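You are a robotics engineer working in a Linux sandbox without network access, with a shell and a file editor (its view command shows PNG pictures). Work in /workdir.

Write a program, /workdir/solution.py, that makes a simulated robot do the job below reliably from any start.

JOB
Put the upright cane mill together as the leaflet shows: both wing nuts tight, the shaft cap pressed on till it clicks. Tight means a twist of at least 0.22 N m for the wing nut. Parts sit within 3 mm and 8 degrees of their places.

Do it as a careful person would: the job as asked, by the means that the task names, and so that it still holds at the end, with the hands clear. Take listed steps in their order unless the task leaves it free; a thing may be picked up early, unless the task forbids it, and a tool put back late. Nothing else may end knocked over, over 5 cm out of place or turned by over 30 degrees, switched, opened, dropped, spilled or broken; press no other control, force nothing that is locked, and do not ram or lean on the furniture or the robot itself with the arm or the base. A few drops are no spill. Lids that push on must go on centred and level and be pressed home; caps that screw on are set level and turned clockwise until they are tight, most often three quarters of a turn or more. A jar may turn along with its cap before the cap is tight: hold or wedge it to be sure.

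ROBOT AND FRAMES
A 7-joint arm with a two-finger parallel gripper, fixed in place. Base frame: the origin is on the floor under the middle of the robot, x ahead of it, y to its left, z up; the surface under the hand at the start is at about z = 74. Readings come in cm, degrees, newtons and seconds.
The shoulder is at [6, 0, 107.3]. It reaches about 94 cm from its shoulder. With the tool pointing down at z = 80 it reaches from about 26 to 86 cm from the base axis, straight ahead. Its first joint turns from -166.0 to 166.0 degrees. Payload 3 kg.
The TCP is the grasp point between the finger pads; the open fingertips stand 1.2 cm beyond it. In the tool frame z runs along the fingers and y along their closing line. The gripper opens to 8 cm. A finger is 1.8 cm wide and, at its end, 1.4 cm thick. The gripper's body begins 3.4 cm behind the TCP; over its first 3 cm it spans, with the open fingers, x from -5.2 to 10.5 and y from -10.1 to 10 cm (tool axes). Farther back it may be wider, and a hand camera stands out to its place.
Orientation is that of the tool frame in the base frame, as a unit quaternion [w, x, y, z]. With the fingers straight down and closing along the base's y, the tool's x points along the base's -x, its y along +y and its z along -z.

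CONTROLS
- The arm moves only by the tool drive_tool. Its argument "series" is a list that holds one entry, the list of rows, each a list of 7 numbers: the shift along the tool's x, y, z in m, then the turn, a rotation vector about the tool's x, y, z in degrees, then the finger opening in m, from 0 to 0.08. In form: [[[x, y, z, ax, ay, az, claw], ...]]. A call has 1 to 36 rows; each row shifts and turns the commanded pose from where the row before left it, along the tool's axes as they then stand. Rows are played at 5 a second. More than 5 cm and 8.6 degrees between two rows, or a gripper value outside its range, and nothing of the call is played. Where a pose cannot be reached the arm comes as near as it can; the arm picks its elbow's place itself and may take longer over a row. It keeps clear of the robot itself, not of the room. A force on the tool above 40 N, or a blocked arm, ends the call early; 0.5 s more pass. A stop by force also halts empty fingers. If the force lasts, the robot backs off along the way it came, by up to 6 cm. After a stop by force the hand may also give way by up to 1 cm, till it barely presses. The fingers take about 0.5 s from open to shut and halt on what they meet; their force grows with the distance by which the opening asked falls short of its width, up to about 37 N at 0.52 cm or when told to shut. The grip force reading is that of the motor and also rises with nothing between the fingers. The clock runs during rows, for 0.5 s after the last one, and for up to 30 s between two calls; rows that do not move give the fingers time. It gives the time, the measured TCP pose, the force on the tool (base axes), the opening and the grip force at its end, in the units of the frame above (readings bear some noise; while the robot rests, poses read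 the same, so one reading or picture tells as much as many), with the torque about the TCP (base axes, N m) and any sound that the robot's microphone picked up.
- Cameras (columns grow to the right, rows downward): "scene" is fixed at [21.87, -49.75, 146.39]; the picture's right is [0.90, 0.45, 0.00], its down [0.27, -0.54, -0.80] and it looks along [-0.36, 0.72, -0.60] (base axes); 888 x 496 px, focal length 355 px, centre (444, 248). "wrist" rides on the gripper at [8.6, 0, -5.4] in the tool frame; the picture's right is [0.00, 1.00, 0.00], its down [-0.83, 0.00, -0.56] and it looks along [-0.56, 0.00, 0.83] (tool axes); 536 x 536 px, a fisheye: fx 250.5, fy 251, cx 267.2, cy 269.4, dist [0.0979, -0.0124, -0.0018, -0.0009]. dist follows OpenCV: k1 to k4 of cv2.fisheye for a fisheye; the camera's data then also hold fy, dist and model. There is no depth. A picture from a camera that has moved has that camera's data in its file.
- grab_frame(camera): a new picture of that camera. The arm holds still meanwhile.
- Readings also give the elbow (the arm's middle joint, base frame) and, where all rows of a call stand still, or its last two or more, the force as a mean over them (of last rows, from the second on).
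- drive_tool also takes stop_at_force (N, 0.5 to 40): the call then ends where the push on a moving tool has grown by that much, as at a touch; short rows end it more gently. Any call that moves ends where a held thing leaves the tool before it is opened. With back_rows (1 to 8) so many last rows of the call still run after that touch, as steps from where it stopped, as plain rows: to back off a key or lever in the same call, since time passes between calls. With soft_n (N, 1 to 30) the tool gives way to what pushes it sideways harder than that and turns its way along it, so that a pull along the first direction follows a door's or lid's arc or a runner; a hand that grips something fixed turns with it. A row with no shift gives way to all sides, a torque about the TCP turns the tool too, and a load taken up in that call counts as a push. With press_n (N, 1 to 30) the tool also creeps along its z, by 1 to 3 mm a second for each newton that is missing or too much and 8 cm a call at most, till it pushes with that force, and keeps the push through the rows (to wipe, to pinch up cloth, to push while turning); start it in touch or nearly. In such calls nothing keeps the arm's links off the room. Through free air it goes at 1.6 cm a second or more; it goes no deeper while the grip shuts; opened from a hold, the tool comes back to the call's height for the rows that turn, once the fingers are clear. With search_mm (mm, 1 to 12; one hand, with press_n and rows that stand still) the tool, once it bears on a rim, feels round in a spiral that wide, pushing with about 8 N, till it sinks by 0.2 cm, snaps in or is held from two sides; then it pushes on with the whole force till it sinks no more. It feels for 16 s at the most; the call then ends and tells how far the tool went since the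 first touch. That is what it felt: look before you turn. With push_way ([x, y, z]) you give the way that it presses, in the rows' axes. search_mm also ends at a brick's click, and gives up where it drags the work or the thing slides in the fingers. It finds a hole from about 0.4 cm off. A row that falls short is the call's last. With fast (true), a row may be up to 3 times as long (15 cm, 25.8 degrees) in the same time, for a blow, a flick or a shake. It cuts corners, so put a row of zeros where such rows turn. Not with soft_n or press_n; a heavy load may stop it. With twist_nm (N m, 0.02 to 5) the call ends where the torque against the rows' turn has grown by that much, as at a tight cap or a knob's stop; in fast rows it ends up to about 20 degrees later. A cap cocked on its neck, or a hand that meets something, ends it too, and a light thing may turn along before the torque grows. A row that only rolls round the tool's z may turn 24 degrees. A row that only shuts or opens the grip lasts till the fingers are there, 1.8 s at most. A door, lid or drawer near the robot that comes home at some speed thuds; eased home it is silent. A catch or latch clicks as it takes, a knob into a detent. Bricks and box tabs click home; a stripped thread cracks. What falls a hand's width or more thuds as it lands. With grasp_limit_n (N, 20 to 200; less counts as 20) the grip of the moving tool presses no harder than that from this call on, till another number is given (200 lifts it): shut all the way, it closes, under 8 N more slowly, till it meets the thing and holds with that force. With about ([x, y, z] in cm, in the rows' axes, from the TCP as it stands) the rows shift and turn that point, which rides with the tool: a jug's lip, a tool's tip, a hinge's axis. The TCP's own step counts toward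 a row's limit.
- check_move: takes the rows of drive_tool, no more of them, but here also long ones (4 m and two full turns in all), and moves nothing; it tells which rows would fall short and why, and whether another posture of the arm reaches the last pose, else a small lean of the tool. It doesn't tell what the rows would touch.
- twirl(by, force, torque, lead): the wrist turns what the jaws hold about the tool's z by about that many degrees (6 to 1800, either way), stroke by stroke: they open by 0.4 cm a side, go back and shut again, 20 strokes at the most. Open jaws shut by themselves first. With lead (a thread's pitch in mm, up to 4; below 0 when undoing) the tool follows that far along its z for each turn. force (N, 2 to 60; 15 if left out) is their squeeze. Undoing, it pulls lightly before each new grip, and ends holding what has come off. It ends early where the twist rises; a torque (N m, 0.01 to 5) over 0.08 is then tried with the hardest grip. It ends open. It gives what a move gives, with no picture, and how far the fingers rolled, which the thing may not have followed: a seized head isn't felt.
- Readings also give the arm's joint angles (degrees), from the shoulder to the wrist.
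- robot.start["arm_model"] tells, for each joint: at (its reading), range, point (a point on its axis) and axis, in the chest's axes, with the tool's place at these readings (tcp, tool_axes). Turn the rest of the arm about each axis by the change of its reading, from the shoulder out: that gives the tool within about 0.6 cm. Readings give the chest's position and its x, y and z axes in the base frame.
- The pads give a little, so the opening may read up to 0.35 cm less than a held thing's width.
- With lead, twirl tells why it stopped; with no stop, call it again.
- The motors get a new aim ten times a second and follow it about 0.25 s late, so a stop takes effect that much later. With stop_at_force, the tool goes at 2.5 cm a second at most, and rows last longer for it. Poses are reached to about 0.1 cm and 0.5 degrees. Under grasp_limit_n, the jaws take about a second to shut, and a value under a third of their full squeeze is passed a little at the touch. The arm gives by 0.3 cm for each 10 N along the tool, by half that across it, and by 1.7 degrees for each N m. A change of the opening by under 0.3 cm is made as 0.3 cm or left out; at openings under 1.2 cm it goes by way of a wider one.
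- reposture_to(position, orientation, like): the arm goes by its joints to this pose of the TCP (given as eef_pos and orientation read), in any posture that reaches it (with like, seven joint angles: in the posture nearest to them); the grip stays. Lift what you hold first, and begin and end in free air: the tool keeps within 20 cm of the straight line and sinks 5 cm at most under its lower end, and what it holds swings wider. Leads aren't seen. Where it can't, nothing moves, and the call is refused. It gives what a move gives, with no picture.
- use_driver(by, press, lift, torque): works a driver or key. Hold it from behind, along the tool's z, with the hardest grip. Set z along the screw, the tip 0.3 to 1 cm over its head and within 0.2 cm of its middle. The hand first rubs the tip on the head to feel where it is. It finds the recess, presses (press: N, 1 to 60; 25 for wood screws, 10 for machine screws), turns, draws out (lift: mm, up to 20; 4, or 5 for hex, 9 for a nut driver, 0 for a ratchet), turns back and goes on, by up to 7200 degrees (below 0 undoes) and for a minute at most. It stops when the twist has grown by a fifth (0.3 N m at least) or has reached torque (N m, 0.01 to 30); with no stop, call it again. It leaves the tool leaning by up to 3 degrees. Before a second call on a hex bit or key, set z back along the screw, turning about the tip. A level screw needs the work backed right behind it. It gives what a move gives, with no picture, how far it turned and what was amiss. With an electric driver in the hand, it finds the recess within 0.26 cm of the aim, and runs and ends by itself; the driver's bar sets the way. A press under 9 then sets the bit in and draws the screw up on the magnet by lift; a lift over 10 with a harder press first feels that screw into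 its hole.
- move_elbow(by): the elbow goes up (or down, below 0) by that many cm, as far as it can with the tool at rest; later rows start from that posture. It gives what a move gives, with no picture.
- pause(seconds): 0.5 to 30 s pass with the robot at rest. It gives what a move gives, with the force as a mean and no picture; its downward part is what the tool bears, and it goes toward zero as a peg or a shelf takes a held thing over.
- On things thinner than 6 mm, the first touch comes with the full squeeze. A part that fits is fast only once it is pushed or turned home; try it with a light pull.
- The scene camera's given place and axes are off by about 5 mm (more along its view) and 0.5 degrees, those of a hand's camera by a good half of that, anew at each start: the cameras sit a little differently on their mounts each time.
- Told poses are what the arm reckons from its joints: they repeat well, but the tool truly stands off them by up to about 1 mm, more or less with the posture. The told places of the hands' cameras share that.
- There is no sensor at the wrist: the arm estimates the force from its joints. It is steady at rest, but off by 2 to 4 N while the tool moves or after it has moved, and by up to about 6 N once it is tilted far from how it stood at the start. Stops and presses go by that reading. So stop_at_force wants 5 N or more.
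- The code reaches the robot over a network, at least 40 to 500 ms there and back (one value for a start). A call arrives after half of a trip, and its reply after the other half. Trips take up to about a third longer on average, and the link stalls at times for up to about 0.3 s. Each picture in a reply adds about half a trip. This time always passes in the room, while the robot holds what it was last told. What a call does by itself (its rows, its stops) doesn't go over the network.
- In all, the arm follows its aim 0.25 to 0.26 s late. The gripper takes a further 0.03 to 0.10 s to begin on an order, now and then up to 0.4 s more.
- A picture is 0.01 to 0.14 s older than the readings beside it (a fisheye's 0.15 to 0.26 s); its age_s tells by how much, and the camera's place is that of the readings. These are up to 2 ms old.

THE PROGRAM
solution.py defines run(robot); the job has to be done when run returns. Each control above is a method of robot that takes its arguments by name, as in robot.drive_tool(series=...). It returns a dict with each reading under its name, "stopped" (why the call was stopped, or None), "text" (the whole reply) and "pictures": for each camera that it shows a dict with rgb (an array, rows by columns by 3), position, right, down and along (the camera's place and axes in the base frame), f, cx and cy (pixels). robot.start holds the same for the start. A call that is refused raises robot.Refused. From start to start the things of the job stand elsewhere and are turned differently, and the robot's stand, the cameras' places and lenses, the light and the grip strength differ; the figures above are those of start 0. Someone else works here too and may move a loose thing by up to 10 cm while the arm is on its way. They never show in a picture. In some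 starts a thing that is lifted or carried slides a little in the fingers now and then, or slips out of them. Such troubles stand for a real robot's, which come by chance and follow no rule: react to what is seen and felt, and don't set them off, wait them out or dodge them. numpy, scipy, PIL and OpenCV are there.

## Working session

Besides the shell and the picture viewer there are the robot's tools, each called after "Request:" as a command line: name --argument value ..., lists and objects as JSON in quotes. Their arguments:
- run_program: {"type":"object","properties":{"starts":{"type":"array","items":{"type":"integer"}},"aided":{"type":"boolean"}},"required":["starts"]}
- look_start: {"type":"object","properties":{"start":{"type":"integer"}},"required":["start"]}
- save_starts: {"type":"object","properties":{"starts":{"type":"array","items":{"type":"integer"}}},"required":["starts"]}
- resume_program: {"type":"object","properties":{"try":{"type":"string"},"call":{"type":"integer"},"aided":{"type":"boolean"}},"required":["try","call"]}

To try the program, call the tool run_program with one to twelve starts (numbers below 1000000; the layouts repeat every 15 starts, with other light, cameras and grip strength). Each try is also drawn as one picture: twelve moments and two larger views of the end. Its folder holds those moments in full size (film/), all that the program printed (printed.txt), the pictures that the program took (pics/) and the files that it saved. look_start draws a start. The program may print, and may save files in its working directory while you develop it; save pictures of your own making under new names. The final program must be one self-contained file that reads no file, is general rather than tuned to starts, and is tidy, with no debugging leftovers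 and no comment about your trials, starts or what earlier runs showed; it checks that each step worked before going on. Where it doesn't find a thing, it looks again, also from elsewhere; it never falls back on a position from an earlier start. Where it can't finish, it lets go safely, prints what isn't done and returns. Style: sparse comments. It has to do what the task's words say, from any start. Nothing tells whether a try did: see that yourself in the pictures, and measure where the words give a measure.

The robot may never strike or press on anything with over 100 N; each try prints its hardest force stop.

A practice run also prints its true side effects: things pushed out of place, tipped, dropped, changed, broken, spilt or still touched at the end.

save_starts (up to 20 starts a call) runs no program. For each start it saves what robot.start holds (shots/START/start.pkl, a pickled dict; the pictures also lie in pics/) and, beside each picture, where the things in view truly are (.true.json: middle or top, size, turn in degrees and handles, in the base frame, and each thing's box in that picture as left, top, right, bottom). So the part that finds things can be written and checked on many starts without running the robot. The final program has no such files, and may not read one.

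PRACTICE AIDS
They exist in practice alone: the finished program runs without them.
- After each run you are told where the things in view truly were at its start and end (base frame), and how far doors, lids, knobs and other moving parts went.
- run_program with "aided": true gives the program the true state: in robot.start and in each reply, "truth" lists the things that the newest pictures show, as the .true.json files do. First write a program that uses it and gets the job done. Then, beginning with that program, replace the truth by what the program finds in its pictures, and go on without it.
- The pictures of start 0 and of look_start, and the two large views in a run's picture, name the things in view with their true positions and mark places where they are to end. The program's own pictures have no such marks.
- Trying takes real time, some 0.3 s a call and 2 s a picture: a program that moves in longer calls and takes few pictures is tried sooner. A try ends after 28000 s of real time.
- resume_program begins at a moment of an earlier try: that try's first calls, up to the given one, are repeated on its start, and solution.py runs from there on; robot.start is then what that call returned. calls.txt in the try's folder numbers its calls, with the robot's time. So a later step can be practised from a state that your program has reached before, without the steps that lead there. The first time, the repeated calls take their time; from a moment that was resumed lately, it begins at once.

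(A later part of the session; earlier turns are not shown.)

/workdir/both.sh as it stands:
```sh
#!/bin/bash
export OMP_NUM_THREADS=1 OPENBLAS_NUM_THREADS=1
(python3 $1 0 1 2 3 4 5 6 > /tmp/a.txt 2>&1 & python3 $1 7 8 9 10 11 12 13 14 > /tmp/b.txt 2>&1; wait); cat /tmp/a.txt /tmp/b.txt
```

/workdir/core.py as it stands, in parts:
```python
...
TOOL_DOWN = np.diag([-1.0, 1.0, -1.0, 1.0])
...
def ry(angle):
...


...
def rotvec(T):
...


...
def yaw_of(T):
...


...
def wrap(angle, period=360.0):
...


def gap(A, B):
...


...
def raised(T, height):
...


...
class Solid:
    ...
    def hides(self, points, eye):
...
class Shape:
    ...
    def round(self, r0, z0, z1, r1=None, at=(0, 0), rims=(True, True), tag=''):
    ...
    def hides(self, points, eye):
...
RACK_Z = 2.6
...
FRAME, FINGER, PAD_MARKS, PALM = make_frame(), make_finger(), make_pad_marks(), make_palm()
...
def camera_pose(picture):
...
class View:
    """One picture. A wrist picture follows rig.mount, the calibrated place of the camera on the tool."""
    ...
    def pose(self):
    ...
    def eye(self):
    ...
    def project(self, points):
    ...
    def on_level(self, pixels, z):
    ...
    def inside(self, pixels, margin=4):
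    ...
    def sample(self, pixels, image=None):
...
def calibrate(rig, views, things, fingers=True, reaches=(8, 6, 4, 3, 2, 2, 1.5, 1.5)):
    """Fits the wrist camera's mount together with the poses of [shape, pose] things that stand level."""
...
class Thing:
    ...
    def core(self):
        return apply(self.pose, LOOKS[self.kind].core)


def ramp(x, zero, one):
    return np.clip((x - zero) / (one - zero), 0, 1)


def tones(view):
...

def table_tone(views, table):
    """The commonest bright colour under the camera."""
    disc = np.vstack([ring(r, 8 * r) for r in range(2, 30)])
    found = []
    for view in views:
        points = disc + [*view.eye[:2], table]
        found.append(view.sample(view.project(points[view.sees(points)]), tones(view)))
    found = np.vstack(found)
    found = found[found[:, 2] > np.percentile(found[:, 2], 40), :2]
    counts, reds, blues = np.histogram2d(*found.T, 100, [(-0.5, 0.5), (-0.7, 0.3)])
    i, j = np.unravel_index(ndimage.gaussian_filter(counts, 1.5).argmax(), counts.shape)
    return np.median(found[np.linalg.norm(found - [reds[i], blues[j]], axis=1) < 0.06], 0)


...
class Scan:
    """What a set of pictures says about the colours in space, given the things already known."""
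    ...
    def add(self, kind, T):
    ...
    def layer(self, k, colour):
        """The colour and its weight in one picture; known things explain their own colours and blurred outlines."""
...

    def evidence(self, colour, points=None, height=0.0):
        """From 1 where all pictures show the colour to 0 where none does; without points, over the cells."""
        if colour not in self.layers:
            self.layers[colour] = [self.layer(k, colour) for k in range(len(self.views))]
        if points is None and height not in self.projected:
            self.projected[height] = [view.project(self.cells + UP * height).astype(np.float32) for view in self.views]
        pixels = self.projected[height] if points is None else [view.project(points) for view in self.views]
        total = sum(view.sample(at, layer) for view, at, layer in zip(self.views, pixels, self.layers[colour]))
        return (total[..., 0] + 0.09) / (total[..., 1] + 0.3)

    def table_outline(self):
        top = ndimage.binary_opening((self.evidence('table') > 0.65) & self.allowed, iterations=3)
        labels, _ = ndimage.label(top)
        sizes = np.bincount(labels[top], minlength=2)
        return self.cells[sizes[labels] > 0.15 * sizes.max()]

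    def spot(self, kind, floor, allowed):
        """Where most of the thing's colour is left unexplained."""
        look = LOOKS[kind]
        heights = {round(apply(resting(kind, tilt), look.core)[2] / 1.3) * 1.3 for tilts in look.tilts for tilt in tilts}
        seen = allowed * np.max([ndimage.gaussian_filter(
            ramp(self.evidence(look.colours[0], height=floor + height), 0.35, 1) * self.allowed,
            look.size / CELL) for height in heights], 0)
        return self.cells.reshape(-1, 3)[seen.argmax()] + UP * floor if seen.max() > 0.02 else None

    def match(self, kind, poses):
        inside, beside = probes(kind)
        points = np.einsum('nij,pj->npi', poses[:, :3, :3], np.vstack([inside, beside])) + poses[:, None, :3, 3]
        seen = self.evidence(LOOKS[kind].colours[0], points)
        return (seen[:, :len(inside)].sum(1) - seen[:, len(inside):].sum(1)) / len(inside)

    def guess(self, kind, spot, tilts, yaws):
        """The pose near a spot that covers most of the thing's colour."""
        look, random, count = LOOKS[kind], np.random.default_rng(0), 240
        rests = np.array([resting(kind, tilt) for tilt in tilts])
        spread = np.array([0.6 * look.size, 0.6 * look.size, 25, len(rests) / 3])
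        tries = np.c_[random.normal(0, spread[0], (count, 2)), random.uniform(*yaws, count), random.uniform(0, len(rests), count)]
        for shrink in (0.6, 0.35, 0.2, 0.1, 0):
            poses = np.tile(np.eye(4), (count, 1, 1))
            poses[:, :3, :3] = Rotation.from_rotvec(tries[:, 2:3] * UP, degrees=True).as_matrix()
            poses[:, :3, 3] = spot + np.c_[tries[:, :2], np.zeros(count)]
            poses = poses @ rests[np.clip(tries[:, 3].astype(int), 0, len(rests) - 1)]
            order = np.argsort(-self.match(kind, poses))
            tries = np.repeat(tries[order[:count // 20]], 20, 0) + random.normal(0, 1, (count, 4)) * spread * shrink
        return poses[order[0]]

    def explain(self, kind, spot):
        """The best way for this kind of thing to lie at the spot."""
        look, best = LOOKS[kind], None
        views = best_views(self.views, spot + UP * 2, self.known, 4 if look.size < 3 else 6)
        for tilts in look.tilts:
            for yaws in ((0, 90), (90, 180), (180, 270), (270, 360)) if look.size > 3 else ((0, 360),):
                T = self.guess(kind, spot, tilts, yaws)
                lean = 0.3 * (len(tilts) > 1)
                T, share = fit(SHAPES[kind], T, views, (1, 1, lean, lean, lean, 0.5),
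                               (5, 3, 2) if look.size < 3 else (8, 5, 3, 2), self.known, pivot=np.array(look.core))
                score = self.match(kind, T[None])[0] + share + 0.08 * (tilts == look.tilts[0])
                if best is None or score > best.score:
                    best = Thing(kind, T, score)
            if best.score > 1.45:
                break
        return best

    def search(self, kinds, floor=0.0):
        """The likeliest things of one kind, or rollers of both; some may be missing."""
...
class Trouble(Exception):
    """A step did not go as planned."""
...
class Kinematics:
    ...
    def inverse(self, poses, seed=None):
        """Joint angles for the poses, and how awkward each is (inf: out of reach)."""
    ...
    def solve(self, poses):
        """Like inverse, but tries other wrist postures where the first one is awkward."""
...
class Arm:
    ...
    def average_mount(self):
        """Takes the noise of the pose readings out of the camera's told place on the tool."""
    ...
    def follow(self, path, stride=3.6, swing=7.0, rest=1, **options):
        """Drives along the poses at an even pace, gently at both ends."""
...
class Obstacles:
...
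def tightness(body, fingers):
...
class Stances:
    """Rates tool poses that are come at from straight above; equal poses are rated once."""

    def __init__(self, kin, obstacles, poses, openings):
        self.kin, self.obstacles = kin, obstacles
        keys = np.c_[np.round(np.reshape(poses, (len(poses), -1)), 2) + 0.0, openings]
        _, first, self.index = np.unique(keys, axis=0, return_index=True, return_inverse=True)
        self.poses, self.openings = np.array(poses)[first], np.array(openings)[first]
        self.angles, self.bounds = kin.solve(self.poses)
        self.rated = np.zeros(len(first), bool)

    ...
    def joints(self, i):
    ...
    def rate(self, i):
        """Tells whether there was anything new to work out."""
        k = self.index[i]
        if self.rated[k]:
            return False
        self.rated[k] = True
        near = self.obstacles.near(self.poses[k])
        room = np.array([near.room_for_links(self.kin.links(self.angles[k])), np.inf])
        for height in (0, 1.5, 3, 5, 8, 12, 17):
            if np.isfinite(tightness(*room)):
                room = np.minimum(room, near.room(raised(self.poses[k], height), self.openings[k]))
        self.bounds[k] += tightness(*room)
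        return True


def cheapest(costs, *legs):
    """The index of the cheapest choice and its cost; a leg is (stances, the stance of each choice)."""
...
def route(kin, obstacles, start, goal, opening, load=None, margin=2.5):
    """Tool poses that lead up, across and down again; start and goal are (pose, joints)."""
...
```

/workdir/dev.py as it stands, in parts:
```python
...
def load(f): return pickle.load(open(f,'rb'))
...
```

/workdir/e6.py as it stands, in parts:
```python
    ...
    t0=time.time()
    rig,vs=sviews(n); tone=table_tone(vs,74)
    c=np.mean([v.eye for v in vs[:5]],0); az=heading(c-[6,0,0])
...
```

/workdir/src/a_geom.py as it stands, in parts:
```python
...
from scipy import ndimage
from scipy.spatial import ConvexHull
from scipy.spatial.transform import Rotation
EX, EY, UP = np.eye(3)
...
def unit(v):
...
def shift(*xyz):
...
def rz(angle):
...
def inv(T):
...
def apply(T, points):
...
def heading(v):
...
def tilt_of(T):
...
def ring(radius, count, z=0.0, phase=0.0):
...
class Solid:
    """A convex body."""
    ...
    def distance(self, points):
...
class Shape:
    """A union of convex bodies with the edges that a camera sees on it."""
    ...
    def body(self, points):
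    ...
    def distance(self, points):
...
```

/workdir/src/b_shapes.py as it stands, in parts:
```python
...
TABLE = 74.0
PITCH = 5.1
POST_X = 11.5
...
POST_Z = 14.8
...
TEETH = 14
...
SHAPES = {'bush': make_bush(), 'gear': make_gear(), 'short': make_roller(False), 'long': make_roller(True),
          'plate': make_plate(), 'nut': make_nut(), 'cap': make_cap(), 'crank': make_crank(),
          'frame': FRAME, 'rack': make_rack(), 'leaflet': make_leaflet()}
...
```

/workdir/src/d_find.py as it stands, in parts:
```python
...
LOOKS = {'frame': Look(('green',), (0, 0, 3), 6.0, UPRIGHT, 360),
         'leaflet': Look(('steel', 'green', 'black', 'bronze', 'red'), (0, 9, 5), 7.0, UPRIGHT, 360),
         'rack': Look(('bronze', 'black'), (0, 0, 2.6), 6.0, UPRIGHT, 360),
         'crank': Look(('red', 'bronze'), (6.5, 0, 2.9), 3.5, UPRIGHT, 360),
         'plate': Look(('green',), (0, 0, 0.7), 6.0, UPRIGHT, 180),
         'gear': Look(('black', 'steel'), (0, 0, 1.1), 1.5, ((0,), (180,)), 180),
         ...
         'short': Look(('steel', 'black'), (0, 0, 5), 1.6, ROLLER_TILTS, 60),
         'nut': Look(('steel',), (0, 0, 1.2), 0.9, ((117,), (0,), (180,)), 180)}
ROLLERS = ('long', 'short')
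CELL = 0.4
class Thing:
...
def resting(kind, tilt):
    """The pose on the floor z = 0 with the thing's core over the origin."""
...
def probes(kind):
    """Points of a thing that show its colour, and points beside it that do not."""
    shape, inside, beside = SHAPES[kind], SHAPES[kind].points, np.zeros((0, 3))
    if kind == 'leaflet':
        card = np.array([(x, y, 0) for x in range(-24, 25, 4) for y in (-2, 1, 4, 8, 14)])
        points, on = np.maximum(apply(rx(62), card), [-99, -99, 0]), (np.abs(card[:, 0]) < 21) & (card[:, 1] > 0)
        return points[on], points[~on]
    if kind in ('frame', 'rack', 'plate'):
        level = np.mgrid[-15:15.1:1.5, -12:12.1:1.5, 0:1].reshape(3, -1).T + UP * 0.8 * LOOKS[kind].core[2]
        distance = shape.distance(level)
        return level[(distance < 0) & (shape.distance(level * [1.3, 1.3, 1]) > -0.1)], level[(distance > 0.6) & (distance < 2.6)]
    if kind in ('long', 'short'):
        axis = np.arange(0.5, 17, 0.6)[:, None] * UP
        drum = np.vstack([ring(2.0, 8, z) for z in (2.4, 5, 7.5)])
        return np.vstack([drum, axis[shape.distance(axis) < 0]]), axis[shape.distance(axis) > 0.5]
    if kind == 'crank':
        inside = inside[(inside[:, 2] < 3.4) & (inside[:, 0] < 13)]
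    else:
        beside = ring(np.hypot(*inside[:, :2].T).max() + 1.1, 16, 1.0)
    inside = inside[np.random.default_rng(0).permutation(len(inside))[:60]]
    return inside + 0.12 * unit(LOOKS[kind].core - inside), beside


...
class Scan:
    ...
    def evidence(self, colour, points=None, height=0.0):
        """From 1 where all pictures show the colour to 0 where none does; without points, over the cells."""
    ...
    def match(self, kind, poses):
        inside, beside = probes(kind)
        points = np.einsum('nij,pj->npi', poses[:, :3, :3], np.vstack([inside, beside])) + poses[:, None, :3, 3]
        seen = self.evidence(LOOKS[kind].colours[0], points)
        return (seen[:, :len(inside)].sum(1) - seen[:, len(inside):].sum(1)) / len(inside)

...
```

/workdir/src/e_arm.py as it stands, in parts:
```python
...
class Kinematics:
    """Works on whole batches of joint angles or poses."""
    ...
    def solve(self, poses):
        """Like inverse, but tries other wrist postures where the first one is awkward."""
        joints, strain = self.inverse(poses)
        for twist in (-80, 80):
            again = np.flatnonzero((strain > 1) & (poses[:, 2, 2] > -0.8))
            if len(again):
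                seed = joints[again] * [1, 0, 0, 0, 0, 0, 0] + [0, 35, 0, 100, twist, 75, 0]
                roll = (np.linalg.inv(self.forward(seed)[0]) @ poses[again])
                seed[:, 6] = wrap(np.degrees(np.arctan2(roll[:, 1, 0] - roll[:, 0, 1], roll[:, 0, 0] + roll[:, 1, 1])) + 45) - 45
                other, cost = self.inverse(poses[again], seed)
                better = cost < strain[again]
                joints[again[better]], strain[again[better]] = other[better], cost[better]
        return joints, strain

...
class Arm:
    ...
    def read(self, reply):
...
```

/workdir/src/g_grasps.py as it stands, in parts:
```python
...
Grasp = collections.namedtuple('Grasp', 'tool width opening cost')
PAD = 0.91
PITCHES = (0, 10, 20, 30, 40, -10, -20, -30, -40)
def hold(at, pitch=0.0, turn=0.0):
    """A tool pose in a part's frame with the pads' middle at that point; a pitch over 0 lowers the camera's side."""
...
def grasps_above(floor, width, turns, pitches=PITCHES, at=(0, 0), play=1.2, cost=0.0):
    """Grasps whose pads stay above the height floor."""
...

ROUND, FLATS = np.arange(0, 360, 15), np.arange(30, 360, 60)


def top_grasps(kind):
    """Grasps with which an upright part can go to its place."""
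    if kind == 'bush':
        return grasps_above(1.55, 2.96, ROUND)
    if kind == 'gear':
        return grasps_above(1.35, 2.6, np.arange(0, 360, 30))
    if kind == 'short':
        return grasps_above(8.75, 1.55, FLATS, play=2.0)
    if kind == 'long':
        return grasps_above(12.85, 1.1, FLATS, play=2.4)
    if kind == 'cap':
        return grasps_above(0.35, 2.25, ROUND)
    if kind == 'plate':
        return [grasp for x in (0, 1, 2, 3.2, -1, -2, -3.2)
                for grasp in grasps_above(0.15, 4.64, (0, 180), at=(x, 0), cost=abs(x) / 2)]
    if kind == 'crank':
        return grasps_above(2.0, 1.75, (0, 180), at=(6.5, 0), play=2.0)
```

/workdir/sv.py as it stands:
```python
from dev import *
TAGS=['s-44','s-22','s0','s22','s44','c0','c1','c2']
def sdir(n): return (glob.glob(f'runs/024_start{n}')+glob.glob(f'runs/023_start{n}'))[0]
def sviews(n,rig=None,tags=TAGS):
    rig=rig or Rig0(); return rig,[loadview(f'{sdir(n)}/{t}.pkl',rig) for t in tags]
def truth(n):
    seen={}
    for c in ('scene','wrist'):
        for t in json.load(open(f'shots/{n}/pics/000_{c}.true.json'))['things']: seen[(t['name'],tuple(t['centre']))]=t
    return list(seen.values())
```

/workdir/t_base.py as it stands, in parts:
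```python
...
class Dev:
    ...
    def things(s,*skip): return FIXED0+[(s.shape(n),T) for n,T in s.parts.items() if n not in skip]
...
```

```bash
cd /workdir && python3 - <<'E'
s=open('src/d_find.py').read()
s=s.replace("((117,), (0,), (180,))","((117,), (0,))")
s=s.replace("""    else:
        beside = ring(np.hypot(*inside[:, :2].T).max() + 1.1, 16, 1.0)
""","")
s=s.replace("""        seen = self.evidence(LOOKS[kind].colours[0], points)
""","""        if LOOKS[kind].size < 1.55:
            around = ring(np.hypot(*inside[:, :2].T).max() + 1.2, 16)
            points = np.hstack([points, (poses @ [*LOOKS[kind].core, 1])[:, None, :3] + around])
        seen = self.evidence(LOOKS[kind].colours[0], points)
""")
open('src/d_find.py','w').write(s)

s=open('src/e_arm.py').read()
s=s.replace("for twist in (-80, 80):","for twist in (-80, 80, -145, 145):")
s=s.replace("""                seed = joints[again] * [1, 0, 0, 0, 0, 0, 0] + [0, 35, 0, 100, twist, 75, 0]
""","""                seed = np.tile([0.0, 30, 0, 110, twist, 65, 0], (len(again), 1))
                wrist = poses[again, :2, 3] - 20 * poses[again, :2, 2] - self.shoulder[:2]
                seed[:, 0] = np.degrees(np.arctan2(wrist[:, 1], wrist[:, 0]))
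""")
open('src/e_arm.py','w').write(s)

s=open('src/g_grasps.py').read()
s=s[:s.index("ROUND, FLATS =")]+'''ROUND, FLATS = np.arange(0, 360, 15), np.arange(30, 360, 60)


def wing_grasps(T):
    """Grasps across the wing tips of a nut that lies on them; the pads reach down to the table."""
    grasps, tip = [], apply(T, [0, 0, 1.78])
    floor = apply(T, SHAPES['nut'].points)[:, 2].min()
    for pitch, turn in ((-38, 0), (-45, 0), (-31, 0), (30, 180), (0, 0), (0, 180), (-20, 0), (20, 180), (20, 0), (-20, 180)):
        tool = hold([0, 0, 0], pitch, heading(T[:3, 2]) + turn)
        corner = apply(tool, [0.92 * np.sign(pitch), 0, 1.22])
        tool = shift([*tip[:2], floor + 0.12] - corner) @ tool
        grasps.append(Grasp(inv(T) @ tool, 4.3, 5.6, 0.3 * (pitch != -38)))
    return grasps


def drum_grasps(T):
    """Grasps across the drum of a roller that does not stand."""
    turn = heading(T[2, :3]) + 180
    return [Grasp(hold([0, 0, z], side * pitch, turn + 90 * (1 - side)), 4.86, play, abs(z - 5.6) / 3 + pitch / 100 + (7.5 - play) / 2)
            for side in (1, -1) for pitch in range(54, 91, 6) for z in (5.0, 5.8, 6.6) for play in (7.5, 6.0)]


def grasps_for(thing):
    kind = thing.kind
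    if kind == 'bush':
        return grasps_above(1.55, 2.96, ROUND)
    if kind == 'gear':
        return grasps_above(1.35, 2.6, np.arange(0, 360, 30))
    if kind == 'cap':
        return grasps_above(0.35, 2.25, ROUND)
    if kind == 'plate':
        return [grasp for x in (0, 1, 2, 3.2, -1, -2, -3.2)
                for grasp in grasps_above(0.15, 4.64, (0, 180), at=(x, 0), cost=abs(x) / 2)]
    if kind == 'crank':
        return grasps_above(2.0, 1.75, (0, 180), at=(6.5, 0), play=2.0)
    if kind == 'nut':
        return wing_grasps(thing.pose) if tilt_of(thing.pose) > 45 else grasps_above(0.9, 4.3, (90, 270))
    if tilt_of(thing.pose) > 40:
        return drum_grasps(thing.pose)
    return grasps_above(8.75, 1.55, FLATS, play=2.0) if kind == 'short' else grasps_above(12.85, 1.1, FLATS, play=2.4)
'''
open('src/g_grasps.py','w').write(s)
E
cat > src/h_world.py <<'E'


# ---------------------------------------------------------------- the work place

Seat = collections.namedtuple('Seat', 'kind x z turns entry')
Move = collections.namedtuple('Move', 'thing grasp goal from_joints to_joints cost')
SIDES, MESH = (-PITCH, PITCH), 60 / TEETH
STEPS = [[Seat('bush', x, 4.2, ROUND, 1.4) for x in (0, *SIDES)],
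         [Seat('long', 0, 4.4, range(0, 360, 60), 2.0)],
         [Seat('short', x, 4.4, np.arange(MESH, 360, 60), 2.0) for x in SIDES],
         [Seat('gear', 0, 12.4, (0, 180), 9.4)] + [Seat('gear', x, 12.4, (MESH + 60, MESH + 240), 5.3) for x in SIDES],
         [Seat('plate', 0, POST_Z, (0, 180), 6.9)],
         [Seat('bush', 0, POST_Z, ROUND, 6.9)] + [Seat('bush', x, POST_Z, ROUND, 2.8) for x in SIDES],
         [Seat('nut', x, 17.0, ROUND, 0.9) for x in (POST_X, -POST_X)],
         [Seat('crank', 0, 17.0, (0,), 4.7)],
         [Seat('cap', 0, 20.45, ROUND, 1.2)]]
GROUPS = [['leaflet'], ['rack'], ['crank'], ['plate'], ['gear'] * 3, ['bush'] * 6, ['cap'], ['long', 'short', 'short'], ['nut'] * 2]
FIXTURES = ('frame', 'leaflet', 'rack')


@functools.lru_cache(None)
def padded(kind):
    """A standing roller topples at a touch, so the hand keeps clear of a stouter shape."""
    shape = Shape(grain=0.5)
    for solid in SHAPES[kind].solids:
        shape.body(solid.corners + 0.4 * unit(solid.corners * [1, 1, 0]))
    return shape


class World:
    """The things on the table and the plans to move them."""

    def __init__(self, kin):
        self.kin, self.things = kin, []
        self.cells = self.on_table = None

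    @property
    def frame(self):
        return self.things[0].pose

    def loose(self, kind=None):
        return [thing for thing in self.things if not thing.seated and thing.kind not in FIXTURES and kind in (None, thing.kind)]

    def shapes(self, *without):
        return [(thing.shape, thing.pose) for thing in self.things if thing not in without]

    def obstacles(self, *without):
        return Obstacles([(padded(thing.kind) if thing.kind in ROLLERS and not thing.seated else thing.shape, thing.pose)
                          for thing in self.things if thing not in without], TABLE)

    def seat_poses(self, seat):
        return [(self.frame @ shift(seat.x, 0, seat.z) @ rz(turn), 0.0) for turn in seat.turns]

    def spare_poses(self, thing):
        """Roomy places on the table, with the part as it lies best."""
        taken = np.vstack([apply(T, shape.points) for shape, T in self.shapes(thing)])
        inner = ndimage.distance_transform_edt(np.pad(self.on_table, 1))[1:-1, 1:-1] * CELL > 8
        spots = self.cells[::5, ::5][inner[::5, ::5]]
        reach = np.linalg.norm((spots - self.kin.shoulder)[:, :2], axis=1)
        room = cKDTree(taken[:, :2]).query(spots[:, :2])[0]
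        costs = np.maximum(0, 13 - room) / 4 + np.maximum(0, np.abs(reach - 58) - 8) / 8 + np.linalg.norm(spots - thing.core, axis=1) / 60
        costs[room < np.hypot(*thing.shape.points[:, :2].T).max() + 2.5] = np.inf
        rest, poses = resting(thing.kind, LOOKS[thing.kind].tilts[0][0]), []
        while len(poses) < 6 * 12 and np.isfinite(costs.min()):
            k = costs.argmin()
            poses += [(shift(spots[k]) @ rz(turn) @ rest, costs[k]) for turn in range(0, 360, 30)]
            costs[np.linalg.norm(spots - spots[k], axis=1) < 8] = np.inf
        return poses

    def plan(self, thing, goals, without=()):
        """The cheapest way to take a thing to one of the (pose, cost) goals, or None."""
        own, grasps, costs = Obstacles([(thing.shape, np.eye(4))], -np.inf), [], []
        for grasp in grasps_for(thing):
            if (thing.pose @ grasp.tool)[2, 2] < -0.55 and (goals[0][0] @ grasp.tool)[2, 2] < 0:
                room = min(own.room(shift(T[2, :3] * height) @ grasp.tool, 8)[0]
                           for T in (thing.pose, goals[0][0]) for height in (0, 3, 6))
                if np.isfinite(tightness(room + 0.5, np.inf)):
                    grasps.append(grasp)
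                    costs.append(grasp.cost + tightness(room + 0.5, np.inf))
        if not grasps:
            return None
        obstacles = self.obstacles(thing, *without)
        which, where = np.indices((len(grasps), len(goals))).reshape(2, -1)
        picks = Stances(self.kin, obstacles, [thing.pose @ grasp.tool for grasp in grasps], [grasp.opening for grasp in grasps])
        places = Stances(self.kin, obstacles, [goals[k][0] @ grasps[g].tool for g, k in zip(which, where)],
                         [grasps[g].width + RELEASE for g in which])
        i, cost = cheapest(np.array(costs)[which] + np.array([cost for _, cost in goals])[where],
                           (picks, which), (places, np.arange(len(which))))
        if np.isfinite(cost):
            return Move(thing, grasps[which[i]], goals[where[i]][0], picks.joints(which[i]), places.joints(i), cost)
E
sed -i 's/from scipy.spatial import ConvexHull/from scipy.spatial import ConvexHull, cKDTree/' src/a_geom.py
sed -i 's/^PAD = 0.91/PAD = 0.91\nRELEASE = 0.7/' src/g_grasps.py
cat > e10.py <<'E'
from sv import *
from e6 import K
import sys,time
def world(n):
    w=World(Kinematics(load(f'shots/{n}/start.pkl'))); found,mount,out=load(f'v/found{n}.pkl')
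    w.things=[Thing(k,T) for k,T in found]
    az=heading(w.frame[:3,3]-[6,0,0]); xs,ys=np.arange(-75,75,CELL),np.arange(18,98,CELL)
    w.cells=apply(shift(6,0,74)@rz(az-90),np.stack(np.broadcast_arrays(xs[None],ys[:,None],0.),-1))
    w.on_table=Solid(np.vstack([out-UP*9,out+UP*9])).distance(w.cells)<0
    nuts=[t for t in truth(n) if 'nut' in t['name']]
    for t,u in zip(w.loose('nut'),nuts): t.pose=shift(*u['centre'][:2],74)@rz(u['yaw'])@resting('nut',117)
    return w
def desc(w,m):
    A=m.thing.pose@m.grasp.tool; B=m.goal@m.grasp.tool
    return '%.1f(%.0f>%.0f)'%(m.cost,180-tilt_of(A),180-tilt_of(B))
if __name__=='__main__':
  for n in map(int,sys.argv[1:]):
    w=world(n); t0=time.time(); log=[]
    for step in STEPS:
        for seat in step:
            ms=[m for m in (w.plan(t,w.seat_poses(seat)) for t in w.loose(seat.kind)) if m]
            if not ms or min(m.cost for m in ms)>6:
                log.append('['+(desc(w,min(ms,key=lambda m:m.cost)) if ms else 'none'))
                fs=[m for m in (w.plan(t,w.spare_poses(t)) for t in w.loose(seat.kind)) if m]
                if fs:
                    m=min(fs,key=lambda m:m.cost); log.append('fetch '+desc(w,m)+']'); m.thing.pose=m.goal
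                    ms=[m for m in [w.plan(m.thing,w.seat_poses(seat))] if m]
                else: log.append('NOFETCH]')
            if not ms: t=w.loose(seat.kind)[0]; t.pose=w.seat_poses(seat)[0][0]; t.seated=True; log.append(seat.kind[:2]+' FAIL'); continue
            m=min(ms,key=lambda m:m.cost); m.thing.pose=m.goal; m.thing.seated=True; log.append(seat.kind[:2]+desc(w,m))
    print(n,'t%.0f'%(time.time()-t0),*log,flush=True)
E
./build.sh t9.py; ./both.sh e6.py | grep -v ' t ';python3 -c "
from sv import *
print(apply(resting('nut',117),[0,0,1.2]))"; ./both.sh e10.py
```

```text
3 long [25.7 48.4 78.9] s 1.00 BAD err 1.92 tilt 0/14
10 nut [87.  25.1 74.7] s 1.18 BAD err 0.93 tilt 117/117
12 nut [20.4 28.1 74.7] s 1.16 BAD err 39.57 tilt 117/117
13 long [74.8 15.9 78.8] s 1.13 BAD err 4.86 tilt 26/59
[0.    0.    0.696]
0 t26 bu0.9(0>0) bu1.0(10>10) bu1.0(10>10) lo0.8(20>20) sh0.2(0>0) sh1.9(30>30) ge2.6(40>40) ge0.1(0>0) ge0.9(10>10) pl2.3(20>20) bu3.1(40>40) bu0.9(0>0) bu1.1(0>0) nu0.5(79>79) [none NOFETCH] nu FAIL cr0.8(20>20) ca0.1(0>0)
1 t25 bu0.9(0>0) bu1.1(10>10) bu1.0(10>10) [none NOFETCH] lo FAIL sh0.2(0>0) sh0.2(0>0) ge2.6(40>40) ge0.1(0>0) ge0.9(10>10) pl2.2(30>30) bu3.0(40>40) bu0.9(0>0) bu3.4(30>30) nu0.9(87>87) nu3.3(79>79) cr0.8(20>20) ca0.1(0>0)
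2 t28 bu0.9(0>0) bu1.0(10>10) bu1.0(10>10) [none NOFETCH] lo FAIL sh0.2(0>0) sh0.9(20>20) ge2.6(40>40) ge0.1(0>0) [none NOFETCH] ge FAIL pl2.2(20>20) bu3.1(40>40) bu0.9(0>0) bu1.3(10>10) nu1.2(87>87) [none fetch 1.5(0>0)] nu2.1(79>79) cr0.8(20>20) ca0.5(10>10)
3 t24 bu0.9(0>0) bu1.0(10>10) bu1.0(10>10) lo0.2(0>0) sh0.2(0>0) sh0.2(0>0) ge2.6(40>40) ge0.1(0>0) ge0.1(0>0) pl2.3(30>30) bu3.0(40>40) bu1.3(10>10) bu2.0(30>30) nu0.5(79>79) [none fetch 1.4(0>0)] nu0.9(87>87) cr0.8(20>20) ca0.8(10>10)
4 t23 bu0.9(0>0) bu1.0(10>10) bu1.0(10>10) lo0.2(0>0) sh1.1(20>20) sh1.3(20>20) ge2.6(40>40) ge0.1(0>0) ge0.5(10>10) pl2.2(20>20) bu3.2(40>40) bu0.9(0>0) bu1.3(10>10) nu0.5(79>79) [none NOFETCH] nu FAIL cr0.8(20>20) ca0.1(0>0)
5 t24 bu0.9(0>0) bu1.0(10>10) bu1.0(10>10) lo0.2(0>0) sh0.2(0>0) sh0.5(10>10) ge2.6(40>40) ge0.2(0>0) ge0.5(10>10) pl2.2(20>20) bu3.2(40>40) bu0.9(0>0) bu1.1(0>0) nu0.5(79>79) [none fetch 1.5(20>20)] nu FAIL cr0.8(20>20) ca0.9(20>20)
6 t25 bu0.9(0>0) bu1.0(10>10) bu1.0(10>10) lo0.2(0>0) sh0.5(10>10) sh0.9(20>20) ge2.6(40>40) ge0.1(0>0) ge1.8(10>10) pl2.3(30>30) bu3.2(40>40) bu0.9(0>0) bu1.3(10>10) nu1.1(79>79) [none NOFETCH] nu FAIL cr0.8(20>20) [none NOFETCH] ca FAIL
7 t27 bu0.9(0>0) bu1.0(10>10) bu1.0(10>10) lo0.8(20>20) sh0.2(0>0) [none NOFETCH] sh FAIL ge2.6(40>40) ge0.1(0>0) ge0.5(10>10) pl2.2(20>20) bu3.2(40>40) bu1.7(20>20) [none NOFETCH] bu FAIL nu0.7(79>79) [none NOFETCH] nu FAIL cr0.8(20>20) ca0.9(20>20)
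8 t24 bu0.9(0>0) bu1.0(10>10) bu1.0(10>10) lo0.5(10>10) sh0.2(0>0) sh0.2(0>0) ge2.8(40>40) ge0.1(0>0) ge0.4(0>0) pl3.7(20>20) bu3.0(40>40) bu0.9(0>0) bu1.6(10>10) nu2.0(87>87) [none NOFETCH] nu FAIL cr0.8(20>20) ca0.1(0>0)
9 t25 bu0.9(0>0) bu1.0(10>10) bu1.0(10>10) lo0.2(0>0) sh0.2(0>0) sh2.1(20>20) ge3.3(40>40) ge0.1(0>0) ge0.1(0>0) pl2.2(20>20) bu3.2(40>40) bu1.7(20>20) [none NOFETCH] bu FAIL nu1.1(87>87) [none fetch 1.4(0>0)] nu1.7(87>87) cr1.1(10>10) [none NOFETCH] ca FAIL
10 t25 bu0.9(0>0) bu1.0(10>10) bu1.0(10>10) lo0.2(0>0) sh0.2(0>0) [none fetch 4.8(0>90)] sh0.2(0>0) ge2.6(40>40) ge0.1(0>0) ge0.9(20>20) pl2.2(30>30) bu3.0(40>40) bu0.9(0>0) bu1.3(10>10) nu0.5(79>79) nu1.0(87>87) cr0.8(20>20) ca0.1(0>0)
11 t23 bu0.9(0>0) bu1.0(10>10) bu1.0(10>10) lo0.2(0>0) sh0.2(0>0) sh0.2(0>0) ge2.6(40>40) ge0.1(0>0) ge0.9(10>10) pl2.6(20>20) bu3.2(40>40) bu1.3(10>10) bu1.5(10>10) nu0.5(79>79) [none NOFETCH] nu FAIL cr0.8(20>20) ca0.5(10>10)
12 t25 bu0.9(0>0) bu1.0(10>10) bu1.0(10>10) lo0.8(20>20) sh0.2(0>0) sh0.2(0>0) ge2.6(40>40) ge0.1(0>0) ge2.3(20>20) pl2.2(20>20) bu3.2(40>40) bu0.9(0>0) bu1.3(10>10) [none fetch 1.3(0>0)] nu0.5(79>79) [none NOFETCH] nu FAIL cr0.8(20>20) ca0.5(10>10)
13 t24 bu0.9(0>0) bu1.0(10>10) bu1.0(10>10) lo0.2(0>0) sh0.5(10>10) sh1.8(30>30) ge2.6(40>40) ge0.1(0>0) ge0.4(0>0) pl3.1(10>10) bu3.0(40>40) bu0.9(0>0) bu1.1(0>0) nu0.5(79>79) [none NOFETCH] nu FAIL cr0.8(20>20) ca1.3(30>30)
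14 t25 bu0.9(0>0) bu1.0(10>10) bu1.0(10>10) lo1.2(20>20) sh0.2(0>0) sh0.9(20>20) ge2.6(40>40) ge0.5(10>10) ge0.9(20>20) [none NOFETCH] pl FAIL bu3.1(40>40) bu0.9(0>0) bu1.4(10>10) nu0.8(79>79) [none NOFETCH] nu FAIL cr0.8(20>20) ca1.3(30>30)
```

```bash
cd /workdir && cat > e11.py <<'E'
from e10 import *
def pickcost(w,t,without=()):
    gs=[g for g in grasps_for(t) if (t.pose@g.tool)[2,2]<-.55]
    st=Stances(w.kin,w.obstacles(t,*without),[t.pose@g.tool for g in gs],[g.opening for g in gs])
    reach=np.isfinite(st.costs).sum()
    i,c=cheapest(np.array([g.cost for g in gs]),(st,np.arange(len(gs))))
    return c,reach,len(gs)
if __name__=='__main__':
  for n in map(int,sys.argv[1:]):
    w=world(n)
    for t in w.loose():
        c,reach,tot=pickcost(w,t)
        if c>3 or (t.kind in ROLLERS and tilt_of(t.pose)>40):
            c2=pickcost(w,t,w.loose())[0]
            near=sorted((round(float(cKDTree(apply(o.pose,o.shape.points)).query(apply(t.pose,t.shape.points))[0].min()),1),o.kind) for o in w.things if o is not t)[:3]
            L=inv(w.frame)@t.pose
            print(n,t.kind,'in frame',apply(inv(w.frame),t.core)[:2].round(1),'axis %.0f'%heading(L[:3,2]) if tilt_of(L)>5 else '','r %.0f'%np.hypot(t.core[0]-6,t.core[1]),'cost %.1f alone %.1f reach %d/%d'%(c,c2,reach,tot),near)
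E
./both.sh e11.py
```

```text
1 long in frame [-23.6  16.5] axis 96 r 81 cost inf alone inf reach 0/84 [(3.2, 'rack'), (7.2, 'short'), (9.8, 'frame')]
2 long in frame [-16.    9.8] axis 61 r 79 cost inf alone inf reach 16/84 [(1.7, 'frame'), (1.7, 'leaflet'), (2.0, 'rack')]
4 nut in frame [  0.7 -11.1] axis 63 r 47 cost inf alone inf reach 10/10 [(1.7, 'frame'), (5.9, 'plate'), (10.6, 'bush')]
6 nut in frame [17.4 17.1] axis 26 r 75 cost inf alone inf reach 6/10 [(3.5, 'leaflet'), (8.2, 'frame'), (10.6, 'nut')]
7 plate in frame [ -1.8 -19.4]  r 35 cost 3.3 alone 1.2 reach 126/126 [(4.4, 'bush'), (4.8, 'gear'), (5.3, 'short')]
7 bush in frame [ 4.1 -6.3]  r 46 cost inf alone inf reach 208/216 [(0.1, 'frame'), (5.4, 'short'), (7.9, 'bush')]
7 short in frame [-36.9   9.5] axis 91 r 79 cost inf alone 1.2 reach 8/84 [(2.6, 'long'), (3.6, 'rack'), (17.4, 'leaflet')]
7 nut in frame [17.3  6.4] axis 164 r 57 cost inf alone inf reach 10/10 [(3.0, 'frame'), (3.6, 'cap'), (8.7, 'gear')]
8 nut in frame [4.  6.7] axis 7 r 63 cost inf alone inf reach 10/10 [(0.1, 'frame'), (6.8, 'short'), (11.0, 'gear')]
Traceback (most recent call last):
  File "/workdir/e11.py", line 12, in <module>
    c,reach,tot=pickcost(w,t)
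                ~~~~~~~~^^^^^
  File "/workdir/e11.py", line 4, in pickcost
    st=Stances(w.kin,w.obstacles(t,*without),[t.pose@g.tool for g in gs],[g.opening for g in gs])
  File "/workdir/core.py", line 1094, in __init__
    keys = np.c_[np.round(np.reshape(poses, (len(poses), -1)), 2) + 0.0, openings]
                          ~~~~~~~~~~^^^^^^^^^^^^^^^^^^^^^^^^^
ValueError: cannot reshape array of size 0 into shape (0,newaxis)
```

```bash
cd /workdir && sed -i 's/^    st=Stances(w.kin,w.obstacles(t,\*without)/    if not gs: return np.inf,0,0\n&/' e11.py && python3 e11.py 8 9 10 11 12 13 14 | sed 1d; python3 - <<'E'
from sv import *
for n in (1,2,7,10,3,13,14,8):
    f=load(f'v/found{n}.pkl')[0]; F=f[0][1]
    for k,T in f:
        if k in ROLLERS: print(n,k,apply(inv(F)@T,[0,0,5]).round(1),'tilt %.0f'%tilt_of(T),'dir %.0f'%heading((inv(F)@T)[:3,2]),end=' | ')
    print()
E
```

```text
9 cap in frame [  2.5 -14.1] axis -29 r 54 cost inf alone inf reach 0/0 [(3.3, 'plate'), (4.2, 'frame'), (10.2, 'short')]
10 short in frame [-36.4  10.4] axis 80 r 79 cost inf alone 1.1 reach 12/84 [(0.3, 'short'), (3.4, 'rack'), (5.9, 'leaflet')]
11 nut in frame [40.8 21.4] axis 119 r 86 cost inf alone inf reach 0/10 [(6.8, 'gear'), (13.6, 'nut'), (16.6, 'leaflet')]
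12 nut in frame [14.  11.5] axis -46 r 69 cost inf alone inf reach 10/10 [(1.1, 'frame'), (2.8, 'bush'), (7.5, 'gear')]
13 short in frame [-41.2   7.2]  r 87 cost inf alone 1.2 reach 6/54 [(4.3, 'short'), (4.4, 'rack'), (19.5, 'crank')]
13 nut in frame [22.5  0.1] axis -88 r 56 cost inf alone inf reach 9/10 [(6.4, 'gear'), (6.7, 'cap'), (6.9, 'frame')]
14 plate in frame [-23.4 -20.7]  r 49 cost inf alone inf reach 121/126 [(1.3, 'rack'), (4.9, 'crank'), (5.9, 'short')]
1 short [-12.3   9.4   4.9] tilt 0 dir 0 | 1 short [-23.  -19.9   4.9] tilt 0 dir 0 | 1 long [-23.6  16.5   2.4] tilt 90 dir 96 | 
2 short [-22.8  13.1   4.9] tilt 0 dir 0 | 2 short [-25.8 -21.5   4.9] tilt 0 dir 0 | 2 long [-16.    9.8   2.4] tilt 90 dir 61 | 
7 long [-44.4   9.6   4.9] tilt 0 dir 0 | 7 short [-4.5 -9.7  4.9] tilt 0 dir 0 | 7 short [-36.9   9.5   2.4] tilt 90 dir 91 | 
10 short [-31.2  10.1   4.9] tilt 0 dir 0 | 10 long [-16.7 -18.2   4.9] tilt 0 dir 0 | 10 short [-36.4  10.4   2.4] tilt 90 dir 80 | 
3 short [-5.4 15.3  4.9] tilt 0 dir 0 | 3 short [-19.2   8.3   4.9] tilt 0 dir 0 | 3 long [-17.1  -4.6   4.9] tilt 0 dir 0 | 
13 short [-41.2   7.2   4.9] tilt 0 dir 0 | 13 short [-32.1   7.8   4.9] tilt 0 dir 0 | 13 long [ 3.1 12.9  4.8] tilt 26 dir -32 | 
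14 short [ -5.5 -12.8   4.9] tilt 0 dir 0 | 14 short [-34.4  15.5   4.9] tilt 0 dir 0 | 14 long [-16.5  -1.1   5.2] tilt 16 dir -7 | 
8 short [-5.9 10.8  4.9] tilt 0 dir 0 | 8 short [-20.1  14.5   4.9] tilt 0 dir 0 | 8 long [ -5.  -22.4   4.9] tilt 0 dir 0 | 
```

```bash
cd /workdir && python3 - <<'E'
s=open('src/d_find.py').read()
s=s.replace('''    def evidence(self, colour, points=None, height=0.0):
        """From 1 where all pictures show the colour to 0 where none does; without points, over the cells."""
        if colour not in self.layers:
            self.layers[colour] = [self.layer(k, colour) for k in range(len(self.views))]
        if points is None and height not in self.projected:
            self.projected[height] = [view.project(self.cells + UP * height).astype(np.float32) for view in self.views]
        pixels = self.projected[height] if points is None else [view.project(points) for view in self.views]
        total = sum(view.sample(at, layer) for view, at, layer in zip(self.views, pixels, self.layers[colour]))
        return (total[..., 0] + 0.09) / (total[..., 1] + 0.3)
''','''    def evidence(self, colour, pixels):
        """From 1 where all pictures show the colour to 0 where none does; pixels is keyed by picture."""
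        if colour not in self.layers:
            self.layers[colour] = {view: self.layer(k, colour) for k, view in enumerate(self.views)}
        total = sum(view.sample(at, self.layers[colour][view]) for view, at in pixels.items())
        return (total[..., 0] + 0.09) / (total[..., 1] + 0.3)

    def level(self, colour, height):
        if height not in self.projected:
            self.projected[height] = {view: view.project(self.cells + UP * height).astype(np.float32) for view in self.views}
        return self.evidence(colour, self.projected[height])
''')
s=s.replace("self.evidence('table') >","self.level('table', 0) >").replace("self.evidence(look.colours[0], height=floor + height)","self.level(look.colours[0], floor + height)")
s=s.replace("def match(self, kind, poses):","def match(self, kind, poses, views):").replace("seen = self.evidence(LOOKS[kind].colours[0], points)","seen = self.evidence(LOOKS[kind].colours[0], {view: view.project(points) for view in views})")
s=s.replace("def guess(self, kind, spot, tilts, yaws):","def guess(self, kind, spot, tilts, yaws, views):").replace("self.match(kind, poses))","self.match(kind, poses, views))").replace("self.guess(kind, spot, tilts, yaws)","self.guess(kind, spot, tilts, yaws, views)").replace("self.match(kind, T[None])[0]","self.match(kind, T[None], views)[0]")
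s=s.replace("4 if look.size < 3 else 6)","5 if look.size < 3 else 7)")
s=s.replace("def table_tone(views, table):","def table_tone(views):").replace("view.eye[:2], table]","view.eye[:2], TABLE]")
open('src/d_find.py','w').write(s)
s=open('e6.py').read().replace("table_tone(vs,74)","table_tone(vs)"); open('e6.py','w').write(s)
E
cat > src/j_look.py <<'E'


# ---------------------------------------------------------------- looking round

def green_bearing(view, shoulder):
    """The bearing of the dark green parts as seen from the shoulder, or None."""
    red, green, blue = cv2.GaussianBlur(view.rgb, (0, 0), 1).transpose(2, 0, 1) + 4.0
    mask = ndimage.binary_opening((green > 1.4 * red) & (green > 1.12 * blue) & (green < 130), iterations=2)
    points = view.on_level(np.argwhere(mask)[:, ::-1], TABLE + 3) - shoulder
    points = points[np.hypot(points[:, 0], points[:, 1]) < 85]
    return heading(np.median(points, 0)) if len(points) > 300 else None


class Surveyor:
    """Moves the hand through free air and keeps the picture of the work place up to date."""

    def __init__(self, robot, arm):
        self.robot, self.arm, self.kin = robot, arm, arm.kin
        self.world = World(self.kin)
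        self.held = self.grip = self.bearing = self.tone = None

    def travel(self, T, joints=None, claw=None):
        arm = self.arm
        joints = (self.kin.solve(T[None]) if joints is None else self.kin.inverse([T], joints))[0][0]
        load = self.held and (self.held.shape, self.grip)
        path = route(self.kin, self.world.obstacles(self.held), (arm.tool, arm.joints), (T, joints),
                     max(arm.opening, claw or 0), load)
        if not arm.follow(path, claw=claw):
            raise Trouble(f'stopped on the way: {arm.stopped}')
        if gap(arm.tool, T) > 1.0 or np.linalg.norm(rotvec(inv(T) @ arm.tool)) > 5:
            raise Trouble('the arm fell short of its goal')

    def look_from(self, offset, reach, height=34.0):
        bearing = self.bearing + offset
        self.travel(shift(*self.kin.shoulder[:2], TABLE + height) @ rz(bearing) @ shift(reach, 0, 0) @ TOOL_DOWN, claw=8)
        return self.arm.look()

    def sweep(self):
        stations = [(offset, 68 if offset % 30 == 0 else 50) for offset in range(-45, 46, 15)]
        if wrap(heading(self.arm.tool[:3, 3] - self.kin.shoulder) - self.bearing) > 0:
            stations.reverse()
        return [self.look_from(*station) for station in stations]

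    def find_bearing(self):
        pictures = self.robot.start['pictures']
        for view in (View(pictures['wrist'], self.arm), View(pictures['scene'])):
            found = green_bearing(view, self.kin.shoulder)
            if found is not None:
                return found
        self.bearing = heading(self.arm.tool[:3, 3] - self.kin.shoulder)
        for offset in (0, 50, -50):
            found = green_bearing(self.look_from(offset, 50), self.kin.shoulder)
            if found is not None:
                return found
        raise Trouble('the mill is not in sight')

    def inspect(self, point, count=2):
        """Close pictures of a point from different sides."""
        poses = np.array([shift(*point[:2], TABLE + height) @ rz(yaw) @ shift(-back, 0, 0) @ ry(-pitch) @ TOOL_DOWN
                          for yaw in range(0, 360, 30) for back, pitch in ((0, 0), (7, 0), (13, 15))
                          for height in (max(point[2] - TABLE + 10, 15), 21, 27)])
        stances = Stances(self.kin, self.world.obstacles(), poses, np.full(len(poses), 8.0), spare=2.0)
        eyes = (poses @ self.arm.mount)[:, :3, 3]
        targets = point + ring(1.0, 6, 0.5)
        hidden = [np.any([shape.hides(apply(inv(T), targets), apply(inv(T), eye)) for shape, T in self.world.shapes()
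                          if 0 < shape.distance(apply(inv(T), point[None]))[0] - 0.3 < 20] or [targets[:, 0] > np.inf], 0).mean()
                  for eye in eyes]
        costs, views = np.linalg.norm(eyes - point, axis=1) / 8 + 3 * np.array(hidden), []
        for _ in range(count):
            turning = np.abs(stances.angles[stances.index] - self.arm.joints).max(1) / 150
            i, cost = cheapest(costs + turning, (stances, np.arange(len(poses))))
            if np.isfinite(cost):
                self.travel(poses[i], stances.joints(i), claw=8)
                views.append(self.arm.look())
                costs += 3 * ramp(unit(eyes - point) @ unit(eyes[i] - point), 0.6, 1)
        return views

    def scan(self, views, without=(), around=None, radius=15.0):
        cells, allowed = self.world.cells, self.world.on_table
        if around is not None:
            near = np.linalg.norm((cells - around)[..., :2], axis=-1) < radius
            box = ndimage.find_objects(near.astype(int))[0] if near.any() else np.s_[:, :]
            cells, allowed = cells[box], (allowed & near)[box]
        scan = Scan(views, self.tone, cells, allowed)
        for thing in self.world.things:
            if thing not in without and (around is None or thing.shape.distance(apply(inv(thing.pose), around)) < radius + 15):
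                scan.add(thing.kind, thing.pose)
        return scan

    def take_stock(self):
        world, arm = self.world, self.arm
        self.bearing = self.find_bearing()
        views = self.sweep()
        arm.average_mount()
        self.tone = table_tone(views)
        grid = np.mgrid[18:98:CELL, -75:75:CELL, 0:1].transpose(1, 2, 3, 0)[:, :, 0]
        world.cells = apply(shift(*self.kin.shoulder[:2], TABLE) @ rz(self.bearing), grid)
        world.on_table = np.linalg.norm(grid, axis=-1) < 95
        top = self.scan(views).table_outline()
        world.on_table = Solid(np.vstack([top - 9 * UP, top + 9 * UP])).distance(world.cells) < 0
        world.things = self.scan(views).search(['frame'])
        if not world.things:
            raise Trouble('the frame of the mill is not in sight')
        fitted = [[FRAME, world.frame]]
        calibrate(arm, views, fitted, fingers=False)
        calibrate(arm, views, fitted, reaches=(5, 4, 3, 2, 1.5, 1.5))
        world.things[0].pose = fitted[0][1]
        scan = self.scan(views)
        for kinds in GROUPS:
            world.things += scan.search(kinds, RACK_Z if kinds == ['crank'] else 0.0)
        inspected = []
        for kinds in sorted(GROUPS, key=lambda kinds: kinds[0] not in ROLLERS):
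            self.make_sure(kinds, views, inspected)

    def make_sure(self, kinds, views, inspected):
        """Looks closer at doubtful finds, and from elsewhere for missing ones."""
        world = self.world
        elsewhere = [world.frame @ [x, y, 1.0, 1] for x, y in ((-6, 9), (6, -9), (6, 9), (-6, -9), (-25, 0), (25, 0))]
        for _ in range(4):
            group = [thing for thing in world.things if thing.kind in kinds and not thing.seated]
            doubts = [thing.core for thing in group if not thing.sure
                      and all(np.linalg.norm(thing.core - point) > 3 for point in inspected)]
            if not doubts and len(group) == len(kinds):
                return
            for point in doubts or [elsewhere.pop(0)[:3] for _ in range(min(2, len(elsewhere)))]:
                views += self.inspect(point, 3 if kinds[0] in ROLLERS else 2)
                inspected.append(point)
            world.things = [thing for thing in world.things if thing not in group]
            world.things += self.scan(views).search(kinds, RACK_Z if kinds == ['crank'] else 0.0)
E
python3 - <<'E'
s=open('/workdir/src/d_find.py').read()
s=s.replace('''        return apply(self.pose, LOOKS[self.kind].core)
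''','''        return apply(self.pose, LOOKS[self.kind].core)

    @property
    def sure(self):
        usual = abs(tilt_of(self.pose) - LOOKS[self.kind].tilts[0][0]) < 3
        return usual and self.score > (1.35 if LOOKS[self.kind].colours[0] == 'steel' and self.kind != 'leaflet' else 1.05)
''')
open('/workdir/src/d_find.py','w').write(s)
s=open('/workdir/src/f_plan.py').read()
s=s.replace("def __init__(self, kin, obstacles, poses, openings):\n        self.kin, self.obstacles = kin, obstacles","def __init__(self, kin, obstacles, poses, openings, spare=0.0):\n        self.kin, self.obstacles, self.spare = kin, obstacles, spare")
s=s.replace("near.room(raised(self.poses[k], height), self.openings[k]))","np.subtract(near.room(raised(self.poses[k], height), self.openings[k]), self.spare))")
open('/workdir/src/f_plan.py','w').write(s)
E
cat > t_dev.py <<'E'


# ---- dev harness
import pickle, time
np.set_printoptions(precision=2, suppress=True, linewidth=200)
LOG = open('log.txt', 'w')
def log(*a):
    print(*a, file=LOG, flush=True)
class DevArm(Arm):
    n = 0
    def look(s):
        picture = s.robot.grab_frame(camera='wrist')['pictures']['wrist']
        s.mounts.append(inv(s.tool) @ camera_pose(picture))
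        d = dict(picture); d['grip'] = s.opening; d['mount'] = s.mount; d['told_mount'] = s.told_mount; s.n += 1
        pickle.dump(d, open('v%03d.pkl' % s.n, 'wb'))
        v = View(picture, s, s.opening); v.n = s.n
        return v
def dump(job, name):
    w = job.world
    pickle.dump(dict(things=[(t.kind, t.pose, t.score, t.seated) for t in w.things], cells=w.cells.astype(np.float32), on_table=w.on_table,
                     mount=job.arm.mount, told_mount=job.arm.told_mount, tone=job.tone, bearing=job.bearing), open(name + '.pkl', 'wb'))
E
cat > t10.py <<'E'
def run(robot):
    j=Surveyor(robot,DevArm(robot,robot.start)); t0=time.process_time()
    j.take_stock()
    for t in j.world.loose():
        near=min(o.shape.distance(apply(inv(o.pose),apply(t.pose,t.shape.points))).min() for o in j.world.things if o is not t)
        if near<1.4 and t.kind!='crank' and t.sure: log('extra',t.kind,j.arm.n+1); j.inspect(t.core,2)
    dump(j,'world')
    for t in j.world.things: log(t.kind,t.core,'%.0f %.0f %.2f'%(yaw_of(t.pose),tilt_of(t.pose),t.score))
    print(j.arm.n,'pictures',len(j.world.things),'things cpu %.0f'%(time.process_time()-t0))
E
cat > mk.sh <<'E'
#!/bin/bash
cd /workdir; cat src/[a-y]_*.py > core.py; cat core.py t_dev.py "$@" > solution.py; python3 -c "import ast;ast.parse(open('solution.py').read())"
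E
./mk.sh t10.py
```

```text
(no output)
```

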